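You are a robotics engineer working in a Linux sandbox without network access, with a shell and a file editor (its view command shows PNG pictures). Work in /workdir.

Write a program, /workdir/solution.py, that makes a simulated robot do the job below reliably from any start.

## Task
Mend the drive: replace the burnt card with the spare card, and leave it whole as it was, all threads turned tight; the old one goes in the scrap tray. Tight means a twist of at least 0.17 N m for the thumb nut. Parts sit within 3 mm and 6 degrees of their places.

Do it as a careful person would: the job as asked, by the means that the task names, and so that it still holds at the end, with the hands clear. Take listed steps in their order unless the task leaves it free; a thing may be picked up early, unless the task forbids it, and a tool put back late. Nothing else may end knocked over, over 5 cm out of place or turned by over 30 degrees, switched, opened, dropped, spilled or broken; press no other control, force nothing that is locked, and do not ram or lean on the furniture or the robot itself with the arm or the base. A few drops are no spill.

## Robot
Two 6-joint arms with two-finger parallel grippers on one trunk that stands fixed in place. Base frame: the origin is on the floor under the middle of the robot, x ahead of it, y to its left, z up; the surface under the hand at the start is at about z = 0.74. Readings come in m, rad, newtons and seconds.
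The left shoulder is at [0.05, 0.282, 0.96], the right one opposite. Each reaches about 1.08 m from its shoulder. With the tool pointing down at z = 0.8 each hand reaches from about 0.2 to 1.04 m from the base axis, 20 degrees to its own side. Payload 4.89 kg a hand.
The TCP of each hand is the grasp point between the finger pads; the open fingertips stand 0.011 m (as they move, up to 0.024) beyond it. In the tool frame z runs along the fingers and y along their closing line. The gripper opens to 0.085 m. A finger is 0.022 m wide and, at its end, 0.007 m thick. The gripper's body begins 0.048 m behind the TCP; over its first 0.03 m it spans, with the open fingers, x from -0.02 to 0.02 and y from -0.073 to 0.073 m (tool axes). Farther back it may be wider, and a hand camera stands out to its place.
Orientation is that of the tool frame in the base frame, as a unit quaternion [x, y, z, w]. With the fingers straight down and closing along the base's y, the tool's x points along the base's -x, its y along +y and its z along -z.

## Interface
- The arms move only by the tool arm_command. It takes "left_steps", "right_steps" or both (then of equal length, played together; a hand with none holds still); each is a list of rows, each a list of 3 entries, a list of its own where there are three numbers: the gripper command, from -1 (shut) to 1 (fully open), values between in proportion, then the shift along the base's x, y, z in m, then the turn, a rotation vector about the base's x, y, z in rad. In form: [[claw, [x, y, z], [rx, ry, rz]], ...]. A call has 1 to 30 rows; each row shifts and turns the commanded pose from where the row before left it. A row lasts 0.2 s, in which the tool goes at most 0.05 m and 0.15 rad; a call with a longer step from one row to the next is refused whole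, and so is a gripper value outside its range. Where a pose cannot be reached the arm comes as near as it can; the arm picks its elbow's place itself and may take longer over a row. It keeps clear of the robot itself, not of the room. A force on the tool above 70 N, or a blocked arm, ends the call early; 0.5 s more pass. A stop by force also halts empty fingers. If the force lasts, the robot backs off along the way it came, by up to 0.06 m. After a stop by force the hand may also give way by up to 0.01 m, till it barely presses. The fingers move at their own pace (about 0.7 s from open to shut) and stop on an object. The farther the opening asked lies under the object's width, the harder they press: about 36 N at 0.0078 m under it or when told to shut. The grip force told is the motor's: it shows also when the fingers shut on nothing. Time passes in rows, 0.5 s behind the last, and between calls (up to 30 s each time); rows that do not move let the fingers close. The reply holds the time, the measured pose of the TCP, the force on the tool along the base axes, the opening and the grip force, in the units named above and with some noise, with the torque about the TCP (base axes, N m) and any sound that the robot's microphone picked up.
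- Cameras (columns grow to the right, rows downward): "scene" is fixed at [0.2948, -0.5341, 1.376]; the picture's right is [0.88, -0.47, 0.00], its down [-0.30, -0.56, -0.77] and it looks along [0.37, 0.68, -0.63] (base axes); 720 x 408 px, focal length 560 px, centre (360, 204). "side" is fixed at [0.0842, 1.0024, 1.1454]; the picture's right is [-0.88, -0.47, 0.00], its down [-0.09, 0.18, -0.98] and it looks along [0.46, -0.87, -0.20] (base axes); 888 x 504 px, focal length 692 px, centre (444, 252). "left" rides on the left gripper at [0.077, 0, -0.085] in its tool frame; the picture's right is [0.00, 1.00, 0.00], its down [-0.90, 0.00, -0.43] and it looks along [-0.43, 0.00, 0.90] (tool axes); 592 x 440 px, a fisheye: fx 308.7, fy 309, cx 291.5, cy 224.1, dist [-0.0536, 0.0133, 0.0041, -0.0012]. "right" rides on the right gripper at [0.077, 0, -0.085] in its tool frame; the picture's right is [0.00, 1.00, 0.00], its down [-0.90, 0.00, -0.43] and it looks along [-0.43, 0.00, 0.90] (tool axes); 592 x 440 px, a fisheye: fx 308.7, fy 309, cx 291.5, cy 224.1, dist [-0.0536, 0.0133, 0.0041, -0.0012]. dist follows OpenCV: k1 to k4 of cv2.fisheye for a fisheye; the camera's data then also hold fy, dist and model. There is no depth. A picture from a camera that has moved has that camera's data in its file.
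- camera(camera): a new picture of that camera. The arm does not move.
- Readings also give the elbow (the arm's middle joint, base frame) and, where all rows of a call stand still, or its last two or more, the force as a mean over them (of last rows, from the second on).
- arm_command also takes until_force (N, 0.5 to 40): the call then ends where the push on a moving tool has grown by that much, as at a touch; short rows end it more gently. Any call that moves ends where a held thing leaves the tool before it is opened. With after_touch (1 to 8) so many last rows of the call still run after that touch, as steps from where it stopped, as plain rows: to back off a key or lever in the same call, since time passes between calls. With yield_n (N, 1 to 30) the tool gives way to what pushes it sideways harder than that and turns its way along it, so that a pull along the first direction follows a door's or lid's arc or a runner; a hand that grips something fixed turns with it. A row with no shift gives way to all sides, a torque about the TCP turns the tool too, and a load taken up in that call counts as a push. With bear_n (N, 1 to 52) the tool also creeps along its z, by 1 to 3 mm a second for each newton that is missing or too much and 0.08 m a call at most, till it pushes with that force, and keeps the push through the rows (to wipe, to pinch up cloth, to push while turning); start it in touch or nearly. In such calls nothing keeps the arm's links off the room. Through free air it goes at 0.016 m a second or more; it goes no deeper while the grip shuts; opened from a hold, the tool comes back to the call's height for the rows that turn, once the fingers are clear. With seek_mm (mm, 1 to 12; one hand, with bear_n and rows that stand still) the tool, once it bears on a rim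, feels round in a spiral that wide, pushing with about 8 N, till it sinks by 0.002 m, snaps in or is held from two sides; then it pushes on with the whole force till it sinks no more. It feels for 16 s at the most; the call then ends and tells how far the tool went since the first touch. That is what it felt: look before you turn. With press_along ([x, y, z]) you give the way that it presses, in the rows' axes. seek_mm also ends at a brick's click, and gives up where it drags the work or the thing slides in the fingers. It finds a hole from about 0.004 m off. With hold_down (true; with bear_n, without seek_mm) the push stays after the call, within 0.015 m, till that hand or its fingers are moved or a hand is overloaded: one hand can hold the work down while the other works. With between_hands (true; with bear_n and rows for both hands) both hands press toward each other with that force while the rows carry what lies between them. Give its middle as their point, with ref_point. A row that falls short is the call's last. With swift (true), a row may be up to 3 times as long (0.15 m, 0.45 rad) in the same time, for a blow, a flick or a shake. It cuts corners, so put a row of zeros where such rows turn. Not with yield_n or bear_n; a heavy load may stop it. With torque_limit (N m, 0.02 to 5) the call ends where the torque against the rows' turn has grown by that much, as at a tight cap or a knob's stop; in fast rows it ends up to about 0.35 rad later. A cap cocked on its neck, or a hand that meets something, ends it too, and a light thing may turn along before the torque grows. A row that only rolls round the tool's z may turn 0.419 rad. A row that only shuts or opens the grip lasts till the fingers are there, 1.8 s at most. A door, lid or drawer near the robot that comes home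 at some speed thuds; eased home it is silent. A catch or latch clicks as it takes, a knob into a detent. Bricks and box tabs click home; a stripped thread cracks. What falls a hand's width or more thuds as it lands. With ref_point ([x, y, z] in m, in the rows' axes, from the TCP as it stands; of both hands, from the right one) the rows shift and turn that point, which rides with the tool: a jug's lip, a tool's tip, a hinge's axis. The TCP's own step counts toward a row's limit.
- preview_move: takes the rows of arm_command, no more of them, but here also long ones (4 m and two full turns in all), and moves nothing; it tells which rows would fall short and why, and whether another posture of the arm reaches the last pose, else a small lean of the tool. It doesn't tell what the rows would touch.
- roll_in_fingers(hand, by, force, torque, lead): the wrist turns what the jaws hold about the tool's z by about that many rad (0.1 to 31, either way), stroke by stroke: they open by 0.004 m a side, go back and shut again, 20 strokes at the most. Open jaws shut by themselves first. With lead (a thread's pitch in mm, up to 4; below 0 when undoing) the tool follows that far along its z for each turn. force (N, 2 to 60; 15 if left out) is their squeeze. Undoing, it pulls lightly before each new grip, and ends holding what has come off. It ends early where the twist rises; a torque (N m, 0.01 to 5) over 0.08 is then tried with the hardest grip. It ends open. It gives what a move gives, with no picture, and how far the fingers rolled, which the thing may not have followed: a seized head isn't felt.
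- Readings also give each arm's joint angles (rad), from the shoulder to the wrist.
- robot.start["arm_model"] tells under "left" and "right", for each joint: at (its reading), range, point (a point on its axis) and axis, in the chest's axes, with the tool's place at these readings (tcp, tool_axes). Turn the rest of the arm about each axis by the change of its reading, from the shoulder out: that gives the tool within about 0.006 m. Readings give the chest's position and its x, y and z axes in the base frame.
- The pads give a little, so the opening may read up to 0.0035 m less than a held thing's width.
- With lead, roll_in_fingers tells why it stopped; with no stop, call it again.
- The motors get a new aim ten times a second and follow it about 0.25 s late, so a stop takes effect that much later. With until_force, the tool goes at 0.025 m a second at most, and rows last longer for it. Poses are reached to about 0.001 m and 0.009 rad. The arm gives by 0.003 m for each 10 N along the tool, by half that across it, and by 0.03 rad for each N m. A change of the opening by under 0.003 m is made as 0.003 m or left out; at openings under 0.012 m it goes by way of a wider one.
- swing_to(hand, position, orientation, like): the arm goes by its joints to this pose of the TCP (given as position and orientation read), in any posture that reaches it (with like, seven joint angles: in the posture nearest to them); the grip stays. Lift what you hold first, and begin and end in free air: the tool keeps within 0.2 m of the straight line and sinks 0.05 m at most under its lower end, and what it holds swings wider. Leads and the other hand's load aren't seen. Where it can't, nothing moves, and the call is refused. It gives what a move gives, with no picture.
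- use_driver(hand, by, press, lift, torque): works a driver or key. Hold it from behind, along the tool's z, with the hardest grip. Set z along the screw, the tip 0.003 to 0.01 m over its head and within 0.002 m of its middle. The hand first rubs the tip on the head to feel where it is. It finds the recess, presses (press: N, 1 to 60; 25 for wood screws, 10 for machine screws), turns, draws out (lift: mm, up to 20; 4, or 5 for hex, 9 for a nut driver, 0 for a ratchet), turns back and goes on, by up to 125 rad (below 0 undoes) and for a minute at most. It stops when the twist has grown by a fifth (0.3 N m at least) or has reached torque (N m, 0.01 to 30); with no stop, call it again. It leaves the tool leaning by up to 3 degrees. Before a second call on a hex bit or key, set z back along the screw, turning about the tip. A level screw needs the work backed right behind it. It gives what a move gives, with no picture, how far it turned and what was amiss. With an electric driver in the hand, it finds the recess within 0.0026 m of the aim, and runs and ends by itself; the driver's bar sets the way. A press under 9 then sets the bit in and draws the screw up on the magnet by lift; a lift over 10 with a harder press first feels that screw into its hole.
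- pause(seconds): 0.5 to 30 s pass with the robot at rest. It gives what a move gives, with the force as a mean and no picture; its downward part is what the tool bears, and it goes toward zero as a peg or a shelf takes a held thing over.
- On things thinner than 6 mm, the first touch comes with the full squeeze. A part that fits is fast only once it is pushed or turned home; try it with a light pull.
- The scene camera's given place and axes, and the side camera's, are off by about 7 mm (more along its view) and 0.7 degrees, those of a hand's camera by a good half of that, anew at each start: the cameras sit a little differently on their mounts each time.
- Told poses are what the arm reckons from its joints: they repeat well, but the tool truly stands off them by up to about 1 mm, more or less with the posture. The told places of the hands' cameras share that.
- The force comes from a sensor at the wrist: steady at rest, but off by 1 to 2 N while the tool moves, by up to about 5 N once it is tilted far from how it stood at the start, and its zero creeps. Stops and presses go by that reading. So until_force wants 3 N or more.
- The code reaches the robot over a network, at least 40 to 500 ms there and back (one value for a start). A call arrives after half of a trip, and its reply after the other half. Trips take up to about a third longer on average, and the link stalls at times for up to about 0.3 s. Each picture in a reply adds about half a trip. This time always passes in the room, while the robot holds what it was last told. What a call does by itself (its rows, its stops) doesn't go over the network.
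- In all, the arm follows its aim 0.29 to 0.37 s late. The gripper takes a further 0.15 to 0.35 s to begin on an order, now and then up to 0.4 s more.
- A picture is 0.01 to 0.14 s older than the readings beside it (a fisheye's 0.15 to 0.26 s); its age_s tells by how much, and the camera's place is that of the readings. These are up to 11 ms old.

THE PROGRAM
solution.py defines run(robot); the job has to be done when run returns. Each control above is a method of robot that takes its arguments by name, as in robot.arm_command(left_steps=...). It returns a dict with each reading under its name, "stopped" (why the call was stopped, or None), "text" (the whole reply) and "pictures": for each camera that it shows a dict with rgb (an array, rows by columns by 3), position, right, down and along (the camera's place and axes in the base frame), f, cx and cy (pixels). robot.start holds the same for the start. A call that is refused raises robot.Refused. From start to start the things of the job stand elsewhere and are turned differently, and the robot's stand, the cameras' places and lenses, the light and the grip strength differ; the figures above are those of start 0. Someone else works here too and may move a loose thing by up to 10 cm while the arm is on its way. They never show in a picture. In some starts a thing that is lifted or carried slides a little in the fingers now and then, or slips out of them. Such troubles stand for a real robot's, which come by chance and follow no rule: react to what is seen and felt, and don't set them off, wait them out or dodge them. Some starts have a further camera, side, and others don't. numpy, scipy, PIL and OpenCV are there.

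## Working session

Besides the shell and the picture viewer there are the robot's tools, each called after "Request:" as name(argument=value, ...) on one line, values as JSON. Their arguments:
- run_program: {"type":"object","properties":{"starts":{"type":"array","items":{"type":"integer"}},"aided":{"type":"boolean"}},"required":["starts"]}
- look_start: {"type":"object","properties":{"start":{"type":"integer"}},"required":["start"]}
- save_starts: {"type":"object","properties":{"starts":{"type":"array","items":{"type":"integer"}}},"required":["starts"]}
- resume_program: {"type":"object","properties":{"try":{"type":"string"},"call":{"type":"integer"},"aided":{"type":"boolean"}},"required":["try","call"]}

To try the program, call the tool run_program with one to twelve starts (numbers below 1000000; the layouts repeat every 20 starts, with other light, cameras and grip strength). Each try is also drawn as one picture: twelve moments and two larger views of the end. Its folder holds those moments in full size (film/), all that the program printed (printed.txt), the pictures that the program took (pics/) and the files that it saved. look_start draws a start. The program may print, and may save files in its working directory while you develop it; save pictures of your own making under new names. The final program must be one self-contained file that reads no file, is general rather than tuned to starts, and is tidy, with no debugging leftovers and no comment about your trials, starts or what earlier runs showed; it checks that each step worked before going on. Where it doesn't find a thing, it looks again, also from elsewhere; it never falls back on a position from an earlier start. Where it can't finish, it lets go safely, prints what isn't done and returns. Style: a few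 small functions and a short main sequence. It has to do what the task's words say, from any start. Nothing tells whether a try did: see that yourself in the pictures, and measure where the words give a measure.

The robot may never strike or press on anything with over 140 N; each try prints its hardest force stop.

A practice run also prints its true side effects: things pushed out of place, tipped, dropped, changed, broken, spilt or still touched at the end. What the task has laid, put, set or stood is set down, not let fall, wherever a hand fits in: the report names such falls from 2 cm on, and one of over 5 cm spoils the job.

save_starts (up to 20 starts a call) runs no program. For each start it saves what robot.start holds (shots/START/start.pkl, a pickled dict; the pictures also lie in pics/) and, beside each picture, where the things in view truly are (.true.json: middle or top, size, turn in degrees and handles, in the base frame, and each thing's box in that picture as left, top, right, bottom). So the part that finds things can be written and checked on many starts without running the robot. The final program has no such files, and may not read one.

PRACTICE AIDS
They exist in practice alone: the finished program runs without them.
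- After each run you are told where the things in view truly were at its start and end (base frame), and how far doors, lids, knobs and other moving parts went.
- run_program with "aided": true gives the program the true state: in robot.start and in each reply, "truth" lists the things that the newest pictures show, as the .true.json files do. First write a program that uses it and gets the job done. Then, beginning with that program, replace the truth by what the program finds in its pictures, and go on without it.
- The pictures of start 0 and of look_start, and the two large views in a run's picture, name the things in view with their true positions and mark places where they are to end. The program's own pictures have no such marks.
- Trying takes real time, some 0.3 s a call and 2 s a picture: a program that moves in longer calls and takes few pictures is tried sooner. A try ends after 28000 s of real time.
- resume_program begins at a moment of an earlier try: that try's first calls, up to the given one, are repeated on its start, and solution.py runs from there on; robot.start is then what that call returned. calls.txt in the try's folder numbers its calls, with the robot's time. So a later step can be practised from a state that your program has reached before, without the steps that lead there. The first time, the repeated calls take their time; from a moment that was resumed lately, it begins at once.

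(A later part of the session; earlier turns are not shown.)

```bash
cd /workdir; ls; wc -l core.py dev2.py; cat core.py
```

```text
build.sh
core.py
core_v1.py
dev1.py
dev2.py
exp.py
lib0.py
m.png
m1.png
m2.png
mont.py
mounts.pkl
pics
runs
shots
show.py
solution.py
start0
summ.py
t1.py
t2.py
t3.py
t4.py
t5.py
t6.py
t7.py
t8.py
t9.py
u1.py
u2.py
u3.py
u4.py
u5.py
u6.py
u7.py
u8.py
u9.py
vis.py
vis0.py
  665 core.py
  107 dev2.py
  772 total
import cv2
import numpy as np
from numpy import pi
from numpy.linalg import inv, norm
from scipy.ndimage import gaussian_filter1d
from scipy.optimize import least_squares
from scipy.spatial.transform import Rotation


class Failed(Exception):
    """A step cannot be finished."""


class Again(Failed):
    """A step has to be begun again, as when its part was moved or has slipped out of the fingers."""


# ---------------------------------------------------------------- frames

def pose_of(position, rotation):
    pose = np.eye(4)
    pose[:3, :3], pose[:3, 3] = rotation, position
    return pose


def frame(x=0.0, y=0.0, z=0.0, yaw=0.0, roll=0.0, pitch=0.0):
    return pose_of([x, y, z], Rotation.from_euler("ZXY", [yaw, roll, pitch]).as_matrix())


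def apply(pose, points):
    return points @ pose[:3, :3].T + pose[:3, 3]


def yaw_of(pose):
    return np.arctan2(pose[1, 0], pose[0, 0])


def difference(start, end):
    return end[:3, 3] - start[:3, 3], Rotation.from_matrix(end[:3, :3] @ start[:3, :3].T).as_rotvec()


def apart(a, b):
    return norm(a[:2, 3] - b[:2, 3])


def stepped(pose, shift, turn):
    return pose_of(pose[:3, 3] + shift, Rotation.from_rotvec(turn).as_matrix() @ pose[:3, :3])


def up(pose, height):
    return frame(z=height) @ pose


def at_height(pose, z):
    return up(pose, z - pose[2, 3])


# ---------------------------------------------------------------- shapes

STEP, RISE, FALL, RED, LINE = range(5)


def stroke(a, b, z, kind=STEP):
    """Edge points as rows of place, direction and kind."""
    run = np.subtract(b, a)
    count = max(3, int(norm(run) / 0.003))
    return np.array([[*(a + (k + 0.5) / count * run), z, *run / norm(run), 0, kind] for k in range(count)])


def outline(x0, x1, y0, y1, z, kind=STEP, corner=0.002):
    sides = [((x0 + corner, y0), (x1 - corner, y0)), ((x1, y0 + corner), (x1, y1 - corner)),
             ((x1 - corner, y1), (x0 + corner, y1)), ((x0, y1 - corner), (x0, y0 + corner))]
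    return np.vstack([stroke(a, b, z, kind) for a, b in sides])


def circle(radius, z, kind=STEP, count=32, y=0.0):
    return np.array([[radius * np.cos(a), y + radius * np.sin(a), z, -np.sin(a), np.cos(a), 0, kind]
                     for a in np.linspace(0, 2 * pi, count, endpoint=False)])


def grille(z):
    return [circle(radius, z, LINE) for radius in (0.01733, 0.01333, 0.00933)]


class Part:
    """A thing at rest: its edges as seen from above, the range of yaw to look for it in, and its grip."""

    def __init__(self, name, edges, turn, grip=None, width=None):
        self.name, self.edges, self.turn, self.grip, self.width = name, np.vstack(edges), turn, grip, width


def lying_card(name, kind):
    """A card on its heat sink, gripped by its edges, and one on its back, gripped by the heat sink."""
    def board(z, side):
        tabs = [outline(-0.038, -0.0305, *sorted([side * a, side * b]), z, corner=0.0005) for a, b in ((-0.0163, -0.0063), (-0.0038, 0.0163))]
        return [outline(-0.0305, 0.0135, -0.02, 0.02, z, kind), *tabs]

    fins = [stroke((-0.01, 0.0035 * k), (0.01, 0.0035 * k), 0.0116, LINE)[::2] for k in range(-3, 4)]
    return [Part(name, board(0.0116, 1), 2 * pi, frame(z=0.0275), 0.04),
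            Part(name, board(0.0016, -1) + fins, 2 * pi, frame(z=0.0275), 0.022)]


TABLE = 0.74
FINGERTIP = 0.024
CLEAR = 0.15
STUDS = (-0.11, 0.11)
SLOTS = (-0.069, -0.023, 0.023, 0.069)
FAN_TOP, NUT_SEAT, COVER_SEAT, CARD_SEAT, CARD_HEIGHT, HOLDER_SEAT = 0.0934, 0.0735, 0.066, 0.0147, 0.0515, 0.004
PITCH, THREAD = 0.0008, 0.0048
SWING = 2.15
TIGHT = 0.24
LEAN = 1.12
GRIP_YAWS = (0, 0, 0.8, -0.8, 1.5, -1.5, 0.4, -0.4)

BORE = circle(0.0025, 0.013, count=12)
BLOCK = outline(-0.022, 0.022, -0.03, 0.03, 0.018)
FINS = [stroke((-0.0105, 0.0035 * k), (-0.006, 0.0035 * k), 0.0492, LINE) for k in range(-3, 4)]
FINS += [stroke((-0.004, -0.011), (-0.004, 0.011), 0.0492, LINE)]
CARD_GRIP = frame(x=-0.005, z=0.0455, yaw=pi / 2)

DRIVE = Part("drive", [outline(-0.0522, 0.0383, -0.1322, 0.1322, 0.0047, RISE, 0.008),
                       outline(-0.0429, 0.0331, -0.0981, 0.0981, 0.0105, FALL, 0.005),
                       *grille(FAN_TOP), *[circle(0.0118, 0.086, y=y) for y in STUDS]], 1.0)
TRAY = Part("scrap tray", [outline(-0.055, 0.055, -0.045, 0.045, 0.028, corner=0.01)], pi)
HOLDER = Part("card holder", [BLOCK], pi)
NUT = Part("thumb nut", [circle(0.0118, 0.013), BORE], 0, frame(z=0.0262), 0.0235)
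NUT_UPTURNED = Part("thumb nut", [circle(0.0118, 0.008), BORE], 0, frame(z=0.0245), 0.0235)
COVER = Part("fan cover", [*grille(0.0274), outline(-0.02, 0.02, -0.02, 0.02, 0.0267, corner=0.004),
                           *[outline(-0.013, 0.013, y - 0.003, y + 0.003, 0.002, corner=0.001) for y in SLOTS[::3]]],
             pi, frame(z=0.032), 0.04)
CARD = Part("card", FINS, 2 * pi, CARD_GRIP, 0.0116)
CARD_IN_HOLDER = Part("spare card", [BLOCK, *FINS, *FINS], 2 * pi, CARD_GRIP, 0.0116)
NUTS = [NUT, NUT_UPTURNED]
BURNT_LYING, SPARE_LYING = lying_card("burnt card", STEP), lying_card("spare card", RED)


# ---------------------------------------------------------------- seeing

def sample(image, pixels):
    return cv2.remap(image, pixels.astype(np.float32), None, cv2.INTER_CUBIC)


def grid_on(pose, half, cell):
    return apply(pose, cell * np.moveaxis(np.mgrid[-half:half + 1, -half:half + 1, :1][..., 0], 0, -1))


class View:
    """A picture of a hand's fisheye camera, with the camera's pose."""

    def __init__(self, picture, camera):
        self.lens, self.camera, self.rgb = picture, camera, picture["rgb"].astype(np.float32)

    def project(self, points, camera=None):
        camera = self.camera if camera is None else camera
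        x, y, z = np.moveaxis((points - camera[:3, 3]) @ camera[:3, :3], -1, 0)
        radius = np.hypot(x, y) + 1e-12
        angle = np.arctan2(radius, z)
        scale = angle * np.polyval([*self.lens["dist"][::-1], 1], angle ** 2) / radius
        return np.stack([self.lens["cx"] + self.lens["f"] * scale * x, self.lens["cy"] + self.lens["fy"] * scale * y], -1)

    def colours(self, points):
        return np.log(sample(self.rgb, self.project(points)).clip(0) + 25)

    def search(self, part, near, span, cell, skip=()):
        """The score and pose, in the plane of near, at which the part's edges agree best with the picture's."""
        edges = part.edges
        margin = int(norm(edges[:, :2], axis=1).max() / cell) + 2
        yaws = np.linspace(-part.turn / 2, part.turn / 2, 1 + int(0.6 * margin * part.turn))
        scores = 0
        for z in np.unique(edges[:, 2]):
            plan = cv2.GaussianBlur(self.colours(grid_on(near @ frame(z=z), int(span / cell) + margin, cell)), (0, 0), 0.8)
            slope = np.gradient(plan, axis=0) + 1j * np.gradient(plan, axis=1)
            grain = (slope ** 2).sum(2) / ((abs(slope) ** 2).sum(2) + 0.04 ** 2)
            x, y, _, dx, dy = edges[edges[:, 2] == z, :5].T
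            kernels = np.zeros((len(yaws), 2 * margin + 1, 2 * margin + 1), np.complex64)
            for kernel, turn in zip(kernels, np.exp(1j * yaws)):
                spot = np.round(turn * (x + 1j * y) / cell) + margin * (1 + 1j)
                np.add.at(kernel, (spot.real.astype(int), spot.imag.astype(int)), -(turn * (dx + 1j * dy)) ** 2)
            scores += np.array([cv2.filter2D(grain.real, -1, k.real) + cv2.filter2D(grain.imag, -1, k.imag) for k in kernels])
        scores = scores[:, margin:-margin, margin:-margin] / len(edges)
        places = grid_on(near, int(span / cell), cell)
        for pose in skip:
            scores[:, norm(places - pose[:3, 3], axis=2) < 0.02] = 0
        k, i, j = np.unravel_index(scores.argmax(), scores.shape)
        return scores.max(), pose_of(places[i, j], near[:3, :3]) @ frame(yaw=yaws[k])

    def trace(self, edges, pose, reach, camera):
        """For each edge point: whether an edge is seen within reach pixels, its pixel, and the way across it."""
        points = apply(pose, edges[:, :3])
        pixels = self.project(points, camera)
        along = self.project(points + 1e-4 * edges[:, 3:6] @ pose[:3, :3].T, camera) - pixels
        along /= norm(along, axis=1, keepdims=True) + 1e-12
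        across = np.c_[along[:, 1], -along[:, 0]]
        offsets = np.arange(-reach - 2, reach + 2.01, 0.25)
        profile = sum(sample(self.rgb, (pixels + k * along)[:, None] + offsets[:, None] * across[:, None])
                      for k in (-1, 0, 1)) / 3
        slope = 4 * gaussian_filter1d(profile, 2.5, axis=1, order=1)
        red, green = slope[..., 0], slope[..., 1]
        ridge = -16 * gaussian_filter1d(profile.mean(2), 3.5, axis=1, order=2)
        response = np.choose(edges[:, 6:].astype(int), [norm(slope, axis=2), red, -red, red - green, ridge])
        peak = (response >= np.roll(response, 1, 1)) & (response > np.roll(response, -1, 1)) & (abs(offsets) <= reach)
        score = peak * np.clip(response, 0, 25) * np.exp(-0.85 * (offsets / reach) ** 2)
        rows, best = np.arange(len(edges)), score.argmax(1).clip(1, len(offsets) - 2)
        before, top, after = (response[rows, best + k] for k in (-1, 0, 1))
        offset = offsets[best] + 0.25 * np.clip((before - after) / (2 * (before - 2 * top + after) - 1e-9), -1, 1)
        seen = (score[rows, best] > 0) & (top > 2.5)
        return seen, (pixels + offset[:, None] * across)[seen], across[seen]


def fit(views, part, rough, spread, reaches):
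    """Fit the part's pose and a correction of the camera's mount; spread tells how far each may be off."""
    def placed(q):
        return rough @ frame(*q[:6]), [view.camera @ frame(*q[6:]) for view in views]

    def misfit(change):
        pose, cameras = placed(change * spread)
        points = apply(pose, part.edges[:, :3])
        return np.concatenate([((view.project(points[seen], camera) - pixels) * across).sum(1)
                               for view, camera, (seen, pixels, across) in zip(views, cameras, traces)] + [0.3 * change])

    change = np.zeros(12)
    for reach in reaches:
        pose, cameras = placed(change * spread)
        traces = [view.trace(part.edges, pose, reach, camera) for view, camera in zip(views, cameras)]
        result = least_squares(misfit, change, loss="cauchy", f_scale=max(0.3, reach / 5), max_nfev=15)
        change = result.x
    share = (abs(result.fun[:-12]) < 0.6).sum() / (len(part.edges) * len(views))
    return share, placed(change * spread)[0], frame(*(change * spread)[6:])


# ---------------------------------------------------------------- moving

class Hand:
    """One arm. Its poses are level when the fingers point down; the camera is then on the -x side."""

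    def __init__(self, robot, name):
        self.robot, self.name, self.reply = robot, name, robot.start
        picture = robot.start["pictures"][name]
        axes = np.transpose([picture["right"], picture["down"], picture["along"]])
        self.mount = inv(self.pose) @ pose_of(picture["position"], axes)
        self.aim, self.drive = self.pose, frame(0.6, 0, TABLE)
        self.claw, self.part, self.held, self.attempt = 1.0, None, None, 0

    def read(self, key):
        return np.array(self.reply[f"{self.name}_{key}"])

    @property
    def pose(self):
        return pose_of(self.read("position"), Rotation.from_quat(self.read("orientation")).as_matrix() * [-1, 1, -1])

    @property
    def table(self):
        return self.drive[2, 3]

    def play(self, steps, **options):
        """Run steps of shift and turn; tells whether they were stopped early."""
        for first in range(0, len(steps), 30):
            rows = [[self.claw, shift.tolist(), turn.tolist()] for shift, turn in steps[first:first + 30]]
            self.reply = self.robot.arm_command(**{f"{self.name}_steps": rows}, **options)
            for _, shift, turn in rows:
                self.aim = stepped(self.aim, shift, turn)
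            shift, turn = difference(self.pose, self.aim)
            if self.reply["stopped"]:
                shift, turn = shift * (abs(shift) < 0.001), turn * (abs(turn) < 0.01)
            self.aim = stepped(self.pose, shift.clip(-0.0006, 0.0006), turn.clip(-0.005, 0.005))
            if self.part and (self.read("finger_gap") < self.part.width - 0.005 or "left the tool" in str(self.reply["stopped"])):
                name, self.part = self.part.name, None
                raise Again(f"the {name} slipped out of the fingers")
            if self.reply["stopped"]:
                return True
        return False

    def wait(self, rows=1, **options):
        return self.play([(np.zeros(3), np.zeros(3))] * rows, **options)

    def move(self, *targets, step=0.04, **options):
        steps = []
        for start, end in zip((self.aim,) + targets, targets):
            shift, turn = difference(start, end)
            count = max(1, int(np.ceil(max(norm(shift) / step, norm(turn) / 0.14))))
            steps += [(shift / count, turn / count)] * count
        stopped = self.play(steps, **options)
        if not options and (stopped or norm(difference(self.pose, targets[-1])[0]) > 0.02):
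            raise Failed(f"the {self.name} arm does not get to its place")
        return stopped

    def travel(self, target):
        """Go by a way that is clear of everything on the table, never turning the wrist through its back."""
        if apart(self.aim, target) < 0.005 and abs(yaw_of(target) - yaw_of(self.aim)) < 0.1:
            return self.move(target)
        start, end = (at_height(pose, max(pose[2, 3], self.table + CLEAR)) for pose in (self.aim, target))
        middle = stepped(start, difference(start, end)[0] / 2, [0, 0, (yaw_of(end) - yaw_of(start)) / 2])
        self.move(start, middle, end, target)

    def feel(self, distance, force=3, step=0.0015):
        """Go straight up (or down, if negative) till the force is met; tells whether it was."""
        return self.move(up(self.aim, distance), step=step, until_force=force)

    def twist(self, angle, step=0.4, **options):
        """Turn about the fingers' axis; a held nut is followed along its thread."""
        count = int(np.ceil(abs(angle) / step))
        turn = self.aim[:3, 2] * angle / count
        return self.play([(turn * PITCH / (2 * pi) * bool(self.part), turn)] * count, **options)

    def open(self, gap):
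        self.claw, self.part = gap / 0.0425 - 1, None
        self.wait()

    def grip(self, part):
        self.open(0)
        if abs(self.read("finger_gap") - part.width) > 0.003:
            self.open(part.width + 0.016)
            raise Again(f"the fingers did not close on the {part.name}")
        self.part = part

    def look(self, pose):
        self.travel(pose)
        self.wait()
        return View(self.robot.camera(camera=self.name)["pictures"][self.name], self.pose @ self.mount)

    def retire(self):
        self.travel(frame(0.5, 0.46 if self.name == "left" else -0.46, self.table + 0.32))


# ---------------------------------------------------------------- finding

def calibrate(hand):
    """Find the drive, and use it to true the camera's mount and the table's height."""
    for x in (0.62, 0.52, 0.7):
        score, rough = hand.look(frame(x, 0, TABLE + 0.29)).search(DRIVE, frame(x - 0.03, 0, TABLE), 0.18, 0.002)
        if score < 0.35:
            continue
        views = [hand.look(rough @ frame(0, y, z, yaw))
                 for y, z, yaw in ((0, 0.19, 0), (0.03, 0.16, 1.57), (0.11, 0.13, 0), (-0.03, 0.16, -1.57), (-0.11, 0.13, 0))]
        spread = np.array([0.02, 0.02, 0, 0.1, 0, 0] + [0.005] * 3 + [0.01] * 3)
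        share, drive, correction = fit(views, DRIVE, rough, spread, (16, 12, 9, 6, 4, 2.5, 1.5))
        if share > 0.5:
            break
    else:
        raise Failed("the drive is not found")
    fan = drive @ frame(z=FAN_TOP + FINGERTIP)
    hand.open(0)
    hand.travel(up(fan, 0.012))
    if not hand.feel(-0.03):
        raise Failed("the fan is not felt where it was seen")
    error = hand.pose[2, 3] - fan[2, 3]
    hand.drive, hand.mount = up(drive, error), up(hand.mount @ correction, error)


def inspect(hand, parts, near):
    """Look closely from three sides; gives the part that lies there and its pose, or None."""
    x, y = min(near[0, 3], hand.drive[0, 3] + 0.1), near[1, 3]
    views = [hand.look(frame(x, y, hand.table + CLEAR, yaw)) for yaw in (-1.1, 1.1, 0)]
    spread = np.array([0.005, 0.005, 0.005, 0.1, 0.1, 0.1] + [0] * 6)
    fits = [(*fit(views, part, view.search(part, near, 0.02, 0.001)[1], spread, (5, 4, 2.5, 1.5))[:2], part)
            for part in parts for view in views]
    share, pose, part = max(fits, key=lambda found: found[0])
    if share < 0.6:
        return None
    if pose[2, 2] > np.cos(0.1):
        pose = frame(*pose[:3, 3], yaw_of(pose))
    return part, at_height(pose, near[2, 3]) if abs(pose[2, 3] - near[2, 3]) < 0.002 else pose


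def locate(hand, parts, near):
    """Look for a part on the table, first round near and then from elsewhere."""
    lookouts = [hand.drive @ frame(x, y, 0.24) for x in (0.08, -0.06, -0.18) for y in (0, -0.2, 0.2)]
    wrong = []
    for lookout in sorted(lookouts, key=lambda pose: apart(pose, frame(x=0.04) @ near)):
        view, middle = hand.look(lookout), lookout @ frame(x=-0.05, z=-0.24)
        for _ in range(3):
            score, rough = max((view.search(part, middle, 0.2, 0.0015, wrong) for part in parts), key=lambda found: found[0])
            if score < 0.6:
                break
            found = inspect(hand, parts, rough)
            if found:
                return found
            wrong.append(rough)
    raise Failed(f"the {parts[0].name} is not found")


def find_holder(hand):
    return at_height(locate(hand, [HOLDER], hand.drive @ frame(y=-0.2))[1], hand.table + HOLDER_SEAT)


def free_spot(hand, x, y, half_x, half_y):
    """The patch of bare table that is nearest to a wished place in front of the drive."""
    wish, cell = hand.drive @ frame(x, y), 0.004
    grid = grid_on(wish, 70, cell)
    colours = cv2.GaussianBlur(hand.look(up(wish, 0.25)).colours(grid), (0, 0), 0.6)
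    red, green, blue = np.moveaxis(colours - np.median(colours[30:70, 30:110], axis=(0, 1)), 2, 0)
    bare = (np.hypot(red - green, blue - green) < 0.13) & (green > -0.8)
    free = cv2.blur(bare.astype(float), (round(2 * half_y / cell), round(2 * half_x / cell))) > 0.995
    if not free.any():
        raise Failed("there is no free place on the table")
    return pose_of(min(grid[free], key=lambda place: norm(place - wish[:3, 3])), wish[:3, :3])


def redness(hand):
    """How red the card in each slot is."""
    view = hand.look(hand.drive @ frame(-0.02, 0, 0.17))
    faces = [view.colours(grid_on(hand.drive @ frame(0, y, 0.046, pitch=pi / 2), 18, 0.001)) for y in SLOTS]
    return np.array([np.percentile(face[..., 0] - face[..., 1], 85) for face in faces])


def lies_in(hand, tray):
    """Whether something dark covers part of the tray's floor."""
    red, _, blue = np.moveaxis(hand.look(up(tray, CLEAR)).colours(grid_on(up(tray, 0.012), 20, 0.002)), 2, 0)
    return ((red - blue < 0.4) & (red < np.log(190))).mean() > 0.12


# ---------------------------------------------------------------- handling

def fetch(hand, parts, seat, spot):
    """Take a part from its spot or, once it has been missed or lost, from wherever it now is."""
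    near = hand.pose if hand.attempt else spot
    if not hand.part:
        hand.open(0.07)
        take(hand, *(apart(near, seat) < 0.05 and inspect(hand, parts[:1], seat) or locate(hand, parts, near)))
    return hand.part


def take(hand, part, pose):
    """Grip a part; a round one from another side at each attempt."""
    grip = pose @ part.grip
    if part.turn == 0:
        grip = grip @ frame(yaw=GRIP_YAWS[hand.attempt] - yaw_of(grip))
    elif abs(yaw_of(grip) - 0.3) > pi / 2:
        grip = grip @ frame(yaw=pi)
    close_on(hand, part, grip, pose if part.turn > pi else grip @ inv(part.grip))


def close_on(hand, part, grip, pose):
    hand.open(part.width + 0.016)
    hand.travel(grip @ frame(z=0.035))
    if hand.move(grip, step=0.004, until_force=6) and norm(difference(hand.pose, grip)[0]) > 0.003:
        raise Again(f"something is in the way of the {part.name}")
    hand.grip(part)
    x, _, z = (inv(hand.pose) @ grip)[:3, 3]
    hand.held = frame(x, 0, z) @ inv(grip) @ pose


def set_down(hand, pose):
    """Lower the held part till it bears at the pose, let it go and draw back."""
    hand.travel(up(pose @ inv(hand.held), 0.03))
    if not hand.feel(-0.04, step=0.003) or (hand.pose @ hand.held)[2, 3] > pose[2, 3] + 0.012:
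        raise Again(f"the {hand.part.name} does not come to rest at its place")
    let_go(hand)


def let_go(hand):
    hand.open(hand.part.width + 0.014)
    hand.move(hand.aim @ frame(z=0.04), step=0.008)


def insert(hand, seat, lead_in, depth, force):
    """Guide the held part onto its seat: it meets its guide lead_in above it, and is on once within depth."""
    def height():
        return (hand.pose @ hand.held)[2, 3] - seat[2, 3]

    hand.travel(up(seat @ inv(hand.held), lead_in + 0.014))
    hand.move(up(seat @ inv(hand.held), lead_in + 0.008))
    hand.feel(-lead_in - 0.018, force)
    if height() > depth:
        hand.wait(3, bear_n=max(force, 8), seek_mm=4, press_along=[0, 0, -1])
        hand.feel(-lead_in - 0.01, force)
    if height() > depth:
        raise Again(f"the {hand.part.name} does not go onto its seat")


def tip_up(hand, part, edge, reach):
    """Grip a lying part aslant, lift it and turn it a quarter over its edge, from which it extends along x."""
    grip = edge @ frame(reach, 0, 0.0125 - edge[2, 3] + hand.table, pitch=LEAN) @ frame(z=FINGERTIP)
    close_on(hand, part, grip, edge @ frame(pitch=pi / 2))
    hand.move(up(hand.aim, 0.03), up(edge @ inv(hand.held), 0.03))


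def lay_out(hand):
    """Lay the held part where there is room to lean the hand beside it."""
    spot = free_spot(hand, -0.2, -0.1, 0.05, 0.15) @ frame(yaw=-pi / 2)
    set_down(hand, spot)
    return spot


def turn_nut_over(hand):
    spot = lay_out(hand)
    for x in (-0.0118, -0.0248):
        tip_up(hand, NUT, spot @ frame(x), 0.007)
        set_down(hand, spot @ frame(x))


def stand_card_up(hand):
    part = hand.part
    spot = lay_out(hand)
    holder = find_holder(hand)
    tip_up(hand, part, spot @ frame(-0.038, 0, 0.0108 if part is SPARE_LYING[0] else 0.0008), 0.032)
    insert(hand, holder, 0.018, 0.01, 5)
    let_go(hand)


def unscrew(hand):
    """Turn the held nut till a light pull lifts it."""
    start = hand.aim @ frame(yaw=-SWING - yaw_of(hand.aim))
    turned = 0
    while hand.feel(0.005, 6):
        if turned > 70:
            raise Failed("a thumb nut does not come off")
        stroke = SWING - yaw_of(hand.aim)
        hand.twist(stroke)
        turned += stroke
        hand.open(NUT.width + 0.012)
        hand.twist(-2 * SWING)
        hand.move(up(start, turned * PITCH / (2 * pi)))
        hand.grip(NUT)


def tighten(hand):
    """Turn the held nut in small steps till the wrist, at rest, bears a tight twist."""
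    rest = hand.read("wrist_torque")[2]
    for _ in range(30):
        hand.play([(np.zeros(3), np.array([0, 0, turn])) for turn in (-0.03, 0, 0)])
        if abs(hand.read("wrist_torque")[2] - rest) > TIGHT:
            return True
    return False


def screw(hand, seat):
    turned = 0
    while turned < 70:
        start = yaw_of(hand.pose)
        snug = hand.twist(-SWING - start, torque_limit=0.1)
        turned += start - yaw_of(hand.pose)
        hand.open(NUT.width + 0.012)
        hand.twist(SWING - yaw_of(hand.pose))
        hand.move(up(seat, max(0, THREAD - turned * PITCH / (2 * pi))) @ frame(yaw=SWING - yaw_of(seat)) @ NUT.grip)
        hand.grip(NUT)
        if snug and tighten(hand):
            break
    let_go(hand)
    if not THREAD - 0.001 < turned * PITCH / (2 * pi) < THREAD + 0.002:
        raise Again("a thumb nut does not run down its thread")


# ---------------------------------------------------------------- the steps

def persistent(step):
    """Begin a step again, a few times, when it asks for that."""
    def repeat(hand, *places):
        for hand.attempt in range(len(GRIP_YAWS)):
            try:
                return step(hand, *places)
            except Again as reason:
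                trouble = reason
        raise Failed(trouble)
    return repeat


@persistent
def take_off_nut(hand, seat, spot):
    fetch(hand, NUTS, seat, seat)
    unscrew(hand)
    set_down(hand, spot)


@persistent
def take_off_cover(hand, seat, spot):
    fetch(hand, [COVER], seat, seat)
    hand.move(up(hand.aim, 0.03), step=0.006)
    set_down(hand, spot)


def find_burnt_slot(hand):
    red = redness(hand)
    if red.min() > 0.6 * np.median(red):
        raise Failed("no burnt card is seen")
    return SLOTS[red.argmin()]


@persistent
def scrap_card(hand, slot, tray):
    seat, near = hand.drive @ frame(0, slot, CARD_SEAT), hand.pose
    if not hand.attempt:
        take(hand, CARD, seat)
    elif not hand.part:
        hand.open(0.07)
        if apart(near, tray) < 0.1 and lies_in(hand, tray):
            return
        take(hand, *(apart(near, seat) < 0.05 and inspect(hand, [CARD], seat) or locate(hand, BURNT_LYING, near)))
    hand.move(up(hand.aim, 0.015), step=0.003)
    front = hand.drive @ frame(-0.09, slot, CLEAR)
    if apart(hand.aim, seat) < 0.01:
        hand.move(pose_of(front[:3, 3], hand.aim[:3, :3]), frame(front[0, 3], tray[1, 3], front[2, 3]))
    tray[:3, 3] = hand.look(up(tray, CLEAR)).search(TRAY, tray, 0.12, 0.0015)[1][:3, 3]
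    if hand.part is CARD:
        set_down(hand, tray @ frame(0, -0.02, 0.005, roll=-0.5) @ frame(yaw=-pi / 2))
    else:
        set_down(hand, up(tray, 0.004) @ hand.part.grip @ hand.held)
    if not lies_in(hand, tray):
        raise Again("the burnt card is not in the tray")


@persistent
def plug_spare(hand, slot):
    seat, near = hand.drive @ frame(0, slot, CARD_SEAT), hand.pose
    if not hand.part:
        hand.open(0.07)
        take(hand, *(apart(near, seat) < 0.05 and inspect(hand, [CARD], seat)
                     or inspect(hand, [CARD_IN_HOLDER], find_holder(hand)) or locate(hand, SPARE_LYING, near)))
    if hand.part in SPARE_LYING:
        stand_card_up(hand)
        raise Again("the spare card had to be stood up")
    hand.move(up(hand.aim, 0.025), step=0.005)
    insert(hand, seat, 0.007, 0.0045, 14)
    let_go(hand)
    top = seat @ frame(z=CARD_HEIGHT + FINGERTIP, yaw=yaw_of(inv(seat) @ hand.aim))
    hand.open(0)
    hand.move(up(top, 0.01))
    if not hand.feel(-0.02, 12, 0.001) or abs(hand.pose[2, 3] - top[2, 3]) > 0.002:
        raise Again("the spare card is not home")


@persistent
def put_on_cover(hand, seat, spot):
    fetch(hand, [COVER], seat, spot)
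    insert(hand, seat, 0.0205, 0.01, 6)
    let_go(hand)


@persistent
def put_on_nut(hand, seat, spot):
    if fetch(hand, NUTS, seat, spot) is NUT_UPTURNED:
        turn_nut_over(hand)
        raise Again("a thumb nut had to be turned over")
    unscrew(hand)
    insert(hand, seat, 0.0175, 0.012, 6)
    screw(hand, seat)


def mend(left, right):
    for hand, other in ((left, right), (right, left)):
        other.retire()
        calibrate(hand)
    nuts = []
    for y in STUDS:
        nuts.append((right.drive @ frame(0, y, NUT_SEAT), free_spot(right, -0.1, y, 0.04, 0.04)))
        take_off_nut(right, *nuts[-1])
    cover = right.drive @ frame(z=COVER_SEAT), free_spot(right, -0.17, 0, 0.04, 0.137)
    take_off_cover(right, *cover)
    right.retire()
    slot = find_burnt_slot(left)
    scrap_card(left, slot, frame(*locate(left, [TRAY], left.drive @ frame(y=0.2))[1][:3, 3]))
    left.retire()
    plug_spare(right, slot)
    put_on_cover(right, *cover)
    for nut in nuts:
        put_on_nut(right, *nut)
    right.retire()


def run(robot):
    left, right = Hand(robot, "left"), Hand(robot, "right")
    try:
        mend(left, right)
    except Failed as reason:
        print("Not done:", reason)
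```

```bash
cd /workdir; cat dev2.py; cat build.sh; cat vis.py; cat show.py
```

```text
# ---- development harness
import pickle, sys, traceback, time, random
np.set_printoptions(suppress=True, linewidth=200, precision=2)
import builtins
def print(*a, **k):
    if a and a[0] != 'Trying again:': builtins.print(*a, **k)
LOG = open('log.txt', 'w'); STATE = {'n': 0, 'truth': [], 't': 0, 'events': []}
def note(*a):
    print(round(STATE['t']), *a, file=LOG, flush=True)
def event(*a):
    note('EVENT', *a); STATE['events'].append(' '.join(map(str, a)))
LOOSE = ('thumb nut', 'fan cover', 'spare card', 'burnt card', 'card holder', 'scrap tray')
def nearest(p, names=LOOSE):
    T = [t for t in STATE['truth'] if t['name'] in names and 'centre' in t]
    return min(T, key=lambda t: norm(np.array(t['centre']) - p)) if T else None
def snap(self, tag):
    r = self.robot.camera(camera=self.name); pic = r['pictures'][self.name]
    v = View(pic, self.pose @ self.mount); STATE['truth'] = r.get('truth') or []
    tag = '%03d_%s_%s' % (STATE['n'], self.name[0], tag); STATE['n'] += 1
    pickle.dump(dict(pic=pic, pose=self.pose, mount=self.mount, truth=STATE['truth'], drive=self.drive), open(tag + '.pkl', 'wb'))
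    return v
def look(self, pose):
    self.travel(pose); self.wait()
    return snap(self, sys._getframe(1).f_code.co_name.strip('<>') if sys._getframe(1).f_code.co_name != '<listcomp>' else sys._getframe(2).f_code.co_name)
Hand.look = look
_play = Hand.play
def play(self, steps, **o):
    try:
        return _play(self, steps, **o)
    finally:
        STATE['t'] = self.reply['time']
        if self.reply.get('heard'): note('heard', self.reply['heard'])
        if self.reply['stopped'] and not o: note('STOPPED', self.reply['stopped'])
        if 'until_force' in o or 'bear_n' in o:
            note('   ', [f.name for f in traceback.extract_stack() if f.name not in ('move', 'feel', 'wait', 'g', 'play')][-1], list(o.values()), bool(self.reply['stopped']), np.round((inv(self.drive) @ self.pose)[:3, 3] * 1000, 1), self.read('wrist_force'))
        if sys._getframe(1).f_code.co_name == 'tighten': STATE.setdefault('tq', []).append(float(self.read('wrist_torque')[2]))
Hand.play = play
_init = Again.__init__
def init(self, *a):
    _init(self, *a); event('MISSED', round(STATE['t']), *a)
Again.__init__ = init
def mm(a, b): return np.round(np.r_[difference(a, b)] * 1000, 1)
def wrap(name, after):
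    f = globals()[name]
    def g(*a, **k):
        t = time.process_time(); r = f(*a, **k); after(r, time.process_time() - t, *a); return r
    globals()[name] = g
def a_inspect(r, dt, hand, parts, near):
    if not r: return note('inspect NONE', STATE['n'], parts[0].name, near[:3, 3] * 1000, np.round(STATE['shares'][-3 * len(parts):], 2), round(dt, 1))
    t = nearest(r[1][:3, 3]); k = ([n for n, p in globals().items() if p is r[0]] + [r[0].name + str(r[0].width)])[0]
    note('inspect', STATE['n'], k, np.round(r[1][:3, 3] * 1000, 1), round(np.degrees(yaw_of(r[1])), 1), 'tilt', round(np.degrees(np.arccos(min(1, r[1][2, 2])))), np.round(STATE['shares'][-3 * len(parts):], 2), round(dt, 1), t and (t['name'], t['centre'], t['yaw'], t['tilt']))
wrap('inspect', a_inspect)
wrap('fit', lambda r, dt, *a: STATE.setdefault('shares', []).append(r[0]))
wrap('calibrate', lambda r, dt, h: note('calibrated', np.round(h.drive[:3, 3] * 1000, 1), round(yaw_of(h.drive), 4), round(STATE['shares'][-1], 2), round(dt, 1)))
wrap('redness', lambda r, dt, h: note('redness', r))
wrap('lies_in', lambda r, dt, *a: note('lies_in', r))
wrap('tighten', lambda r, dt, h: note('tighten', r, np.array(STATE.pop('tq'))))
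def a_insert(r, dt, hand, seat, *a):
    note('inserted', hand.part.name, mm(seat, hand.pose @ hand.held))
wrap('insert', a_insert)
_search = View.search
def search(self, part, near, span, cell, skip=()):
    r = _search(self, part, near, span, cell, skip)
    if span > 0.05: note('search', STATE['n'], part.name, round(float(r[0]), 2), np.round(r[1][:2, 3] * 1000))
    return r
View.search = search
_move = Hand.move
def move(self, *t, **o):
    try: return _move(self, *t, **o)
    except Failed as e:
        if not isinstance(e, Again): note('MOVE FAILED', self.pose[:3, 3], t[-1][:3, 3], yaw_of(t[-1]), self.read('joint angles'), self.reply['text'][:300])
        raise
Hand.move = move
class Dropper:
    """opens the fingers once on the way, to test the recovery"""
    def __init__(self, robot, plan):
        self.__dict__.update(robot=robot, plan=plan, left=None, path=0.0)
    def __getattr__(self, n): return getattr(self.robot, n)
    def arm_command(self, **k):
        key = 'left_steps' if 'left_steps' in k else 'right_steps'; hand = STATE['hands'][key == 'right_steps']; rows = k[key]
        fn = [f.name for f in traceback.extract_stack()]
        phase = [p for p in self.plan if p in fn]
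        if not hand.part or not phase or 'unscrew' in fn or 'screw' in fn: 
            self.path = 0.0; return self.robot.arm_command(**k)
        for i, r in enumerate(rows):
            self.path += norm(r[1])
            if self.path > self.plan[phase[0]] and len(k) == 1:
                d = self.plan.pop(phase[0]); i = max(0, i - 1); claw = (hand.part.width + 0.02) / 0.0425 - 1
                rep = self.robot.arm_command(**{key: rows[:i] + [[claw, r[1], r[2]] for r in rows[i:i + 3]]})
                hand.reply = rep = self.robot.arm_command(**{key: [[claw, [0, 0, 0], [0, 0, 0]]] * 5 + [[claw, [0, 0, 0.015], [0, 0, 0]]] * 3 + [[-1, [0, 0, 0], [0, 0, 0]]] * 6})
                hand.robot = self.robot; snap(hand, 'dropped'); hand.robot = self
                name = {'scrap_card': 'burnt card', 'plug_spare': 'spare card'}.get(phase[0], hand.part.name)
                t = nearest(hand.pose[:3, 3] - [0, 0, 0.1], (name,))
                event('DROP', phase[0], round(d, 3), t and (np.round(apply(inv(hand.drive), np.array(t['centre'])) * 1000).astype(int).tolist(), t['tilt']))
                return rep
        return self.robot.arm_command(**k)
def make_plan(robot):
    rng = random.Random(int(robot.start['right_position'][0] * 1e4) + SEED)
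    return {p: rng.uniform(*r) for p, r in PLAN.items()}
def run(robot):
    robot = Dropper(robot, make_plan(robot))
    left, right = Hand(robot, "left"), Hand(robot, "right"); STATE['hands'] = left, right
    try:
        mend(left, right); print('done', round(STATE['t']), STATE['events'])
    except Exception as e:
        note(traceback.format_exc()); print('Not done:', repr(e)[:200], round(STATE['t']), STATE['events'])
#!/bin/bash
# build.sh SEED PLAN
cd /workdir; (cat core.py; echo "SEED = ${1:-0}; PLAN = ${2:-{\}}"; cat dev2.py) > solution.py; python -c "import solution; print(solution.PLAN)"; rm -f log.txt
from core import *
import pickle, glob, time
np.set_printoptions(suppress=True, linewidth=200, precision=2)
def load(f):
    d = pickle.load(open(f, 'rb')); v = View(d['pic'], d['pose'] @ d['mount']); v.truth = d['truth']; v.d = d; v.name = f[5:-4]; v.hand_pose = d['pose']
    v.table = TABLE if d['drive'] is None else d['drive'][2, 3]
    return v
def things(v, name): return [t for t in v.truth if t['name'] == name and 'centre' in t]
def sheet(ims, cols, name='m.png'):
    ims = list(ims)
    while len(ims) % cols: ims.append(np.zeros_like(ims[0]))
    cv2.imwrite(name, np.vstack([np.hstack(ims[i:i + cols]) for i in range(0, len(ims), cols)]))
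def zoom(v, layers, centre, half, sc, text=None):
    c = np.round(v.project(np.array(centre, float))).astype(int)
    img = cv2.getRectSubPix(v.lens['rgb'][..., ::-1].copy(), (2 * half + 1, 2 * half + 1), tuple(map(float, c)))
    img = cv2.resize(img, None, fx=sc, fy=sc, interpolation=cv2.INTER_CUBIC)
    for model, pose in layers:
        for p in v.project(apply(pose, model[:, :3])):
            q = (p - c + half + 0.5) * sc - 0.5; cv2.circle(img, tuple(np.round(q).astype(int).tolist()), 1, (255, 0, 255), -1)
    cv2.putText(img, text or v.name.replace('_start', '/'), (2, 12), 0, 0.4, (0, 0, 255), 1)
    return img
import sys,pickle,cv2,numpy as np,glob
# show.py cols scale [crop] pkl-globs
cols=int(sys.argv[1]); sc=float(sys.argv[2]); fs=sys.argv[3:]; crop=None
if ',' in fs[0]: crop=list(map(int,fs[0].split(','))); fs=fs[1:]
ims=[]
for f in fs:
    i=pickle.load(open(f,'rb'))['pic']['rgb'][...,::-1].copy()
    if crop: i=i[crop[1]:crop[3],crop[0]:crop[2]]
    i=cv2.resize(i,None,fx=sc,fy=sc,interpolation=cv2.INTER_CUBIC if sc>1 else cv2.INTER_AREA)
    cv2.putText(i,f[5:-4].replace('_start','/'),(4,14),0,0.45,(0,0,255),1); ims.append(i)
while len(ims)%cols: ims.append(np.zeros_like(ims[0]))
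cv2.imwrite('/workdir/m.png',np.vstack([np.hstack(ims[i:i+cols]) for i in range(0,len(ims),cols)]))
```

```bash
cd /workdir; ls runs | tail -12; for s in 0 13 2 16 35 21; do echo == $s; grep -E "search.*fan cover|MOVE FAILED|inspect.*(COVER|fan cover)" runs/017_start$s/log.txt | cut -c1-420; done
```

```text
015_start17
015_start2
015_start9
016_start0
016_start13
016_start2
017_start0
017_start13
017_start16
017_start2
017_start21
017_start35
== 0
394 inspect 24 COVER [608.9   0.  805.8] 0.7 tilt 0 [0.85 0.85 0.85] 9.0 ('fan cover', [0.609, 0.0, 0.82], -90.0, 0)
640 search 47 fan cover 0.42 [ 500. -105.]
647 search 48 fan cover 0.4 [ 506. -105.]
655 search 49 fan cover 0.38 [501. 115.]
664 search 50 fan cover 0.39 [437.  -0.]
674 search 51 fan cover 0.36 [666. 100.]
682 search 52 fan cover 0.43 [437.   2.]
691 search 53 fan cover 0.37 [ 506. -114.]
700 search 54 fan cover 0.37 [717. 182.]
709 search 55 fan cover 0.27 [579. -94.]
== 13
412 inspect 24 COVER [609.8  50.  806.6] 0.5 tilt 0 [0.8 0.8 0.8] 9.5 ('fan cover', [0.609, 0.05, 0.82], -90.0, 0)
592 search 41 fan cover 0.45 [440.  50.]
600 search 42 fan cover 0.43 [507. -55.]
608 search 43 fan cover 0.38 [503. 165.]
617 search 44 fan cover 0.39 [500. -64.]
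625 search 45 fan cover 0.38 [629.   2.]
634 search 46 fan cover 0.42 [509. 165.]
644 search 47 fan cover 0.38 [440.  50.]
652 MOVE FAILED [0.68 0.21 0.98] [0.69 0.25 0.98] -0.00011914770994664386 [0.65 1.23 0.   0.04 1.27 1.58 0.65] time: 652.1
== 2
381 inspect 24 COVER [708.7  -0.  806.1] 0.8 tilt 0 [0.81 0.81 0.81] 8.7 ('fan cover', [0.709, 0.0, 0.82], -90.0, 0)
585 search 49 fan cover 0.41 [602. -66.]
592 search 50 fan cover 0.39 [608. -68.]
600 search 51 fan cover 0.39 [602. -76.]
608 search 52 fan cover 0.4 [537.   2.]
616 search 53 fan cover 0.39 [910.  48.]
624 search 54 fan cover 0.37 [608. -76.]
632 search 55 fan cover 0.43 [605. 114.]
641 search 56 fan cover 0.43 [ 922. -219.]
649 MOVE FAILED [0.79 0.08 0.98] [0.79 0.2  0.98] 0.0011708461276388848 [0.45 1.23 0.   0.04 1.27 1.57 0.45] time: 648.7
== 16
463 inspect 24 COVER [608.7 -49.8 805.5] 0.9 tilt 0 [0.74 0.74 0.74] 9.7 ('fan cover', [0.609, -0.05, 0.82], -90.0, 0)
695 search 43 fan cover 0.51 [567. 138.]
704 search 44 fan cover 0.49 [575. 135.]
714 search 45 fan cover 0.39 [440. -50.]
724 search 46 fan cover 0.46 [567. 149.]
734 search 47 fan cover 0.44 [586. 135.]
743 search 48 fan cover 0.4 [439. -52.]
753 search 49 fan cover 0.5 [575. 147.]
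763 search 50 fan cover 0.32 [628. -87.]
773 search 51 fan cover 0.49 [586. 148.]
== 35
382 inspect 24 COVER [609.2 -99.6 805.9] -0.6 tilt 0 [0.83 0.84 0.84] 9.5 ('fan cover', [0.609, -0.1, 0.82], -90.0, 0)
544 search 39 fan cover 0.41 [ 439. -100.]
550 search 40 fan cover 0.43 [ 438. -100.]
557 search 41 fan cover 0.4 [438. -98.]
568 search 42 fan cover 0.38 [ 439. -102.]
577 search 43 fan cover 0.36 [ 582. -211.]
584 search 44 fan cover 0.47 [508.  15.]
592 search 45 fan cover 0.47 [ 439. -100.]
600 search 46 fan cover 0.34 [579.  -8.]
608 search 47 fan cover 0.3 [ 579. -192.]
== 21
275 MOVE FAILED [0.63 0.26 0.98] [0.69 0.3  0.98] -0.00022602894225541077 [0.72 1.22 0.   0.05 1.28 1.57 0.72] time: 274.8
```

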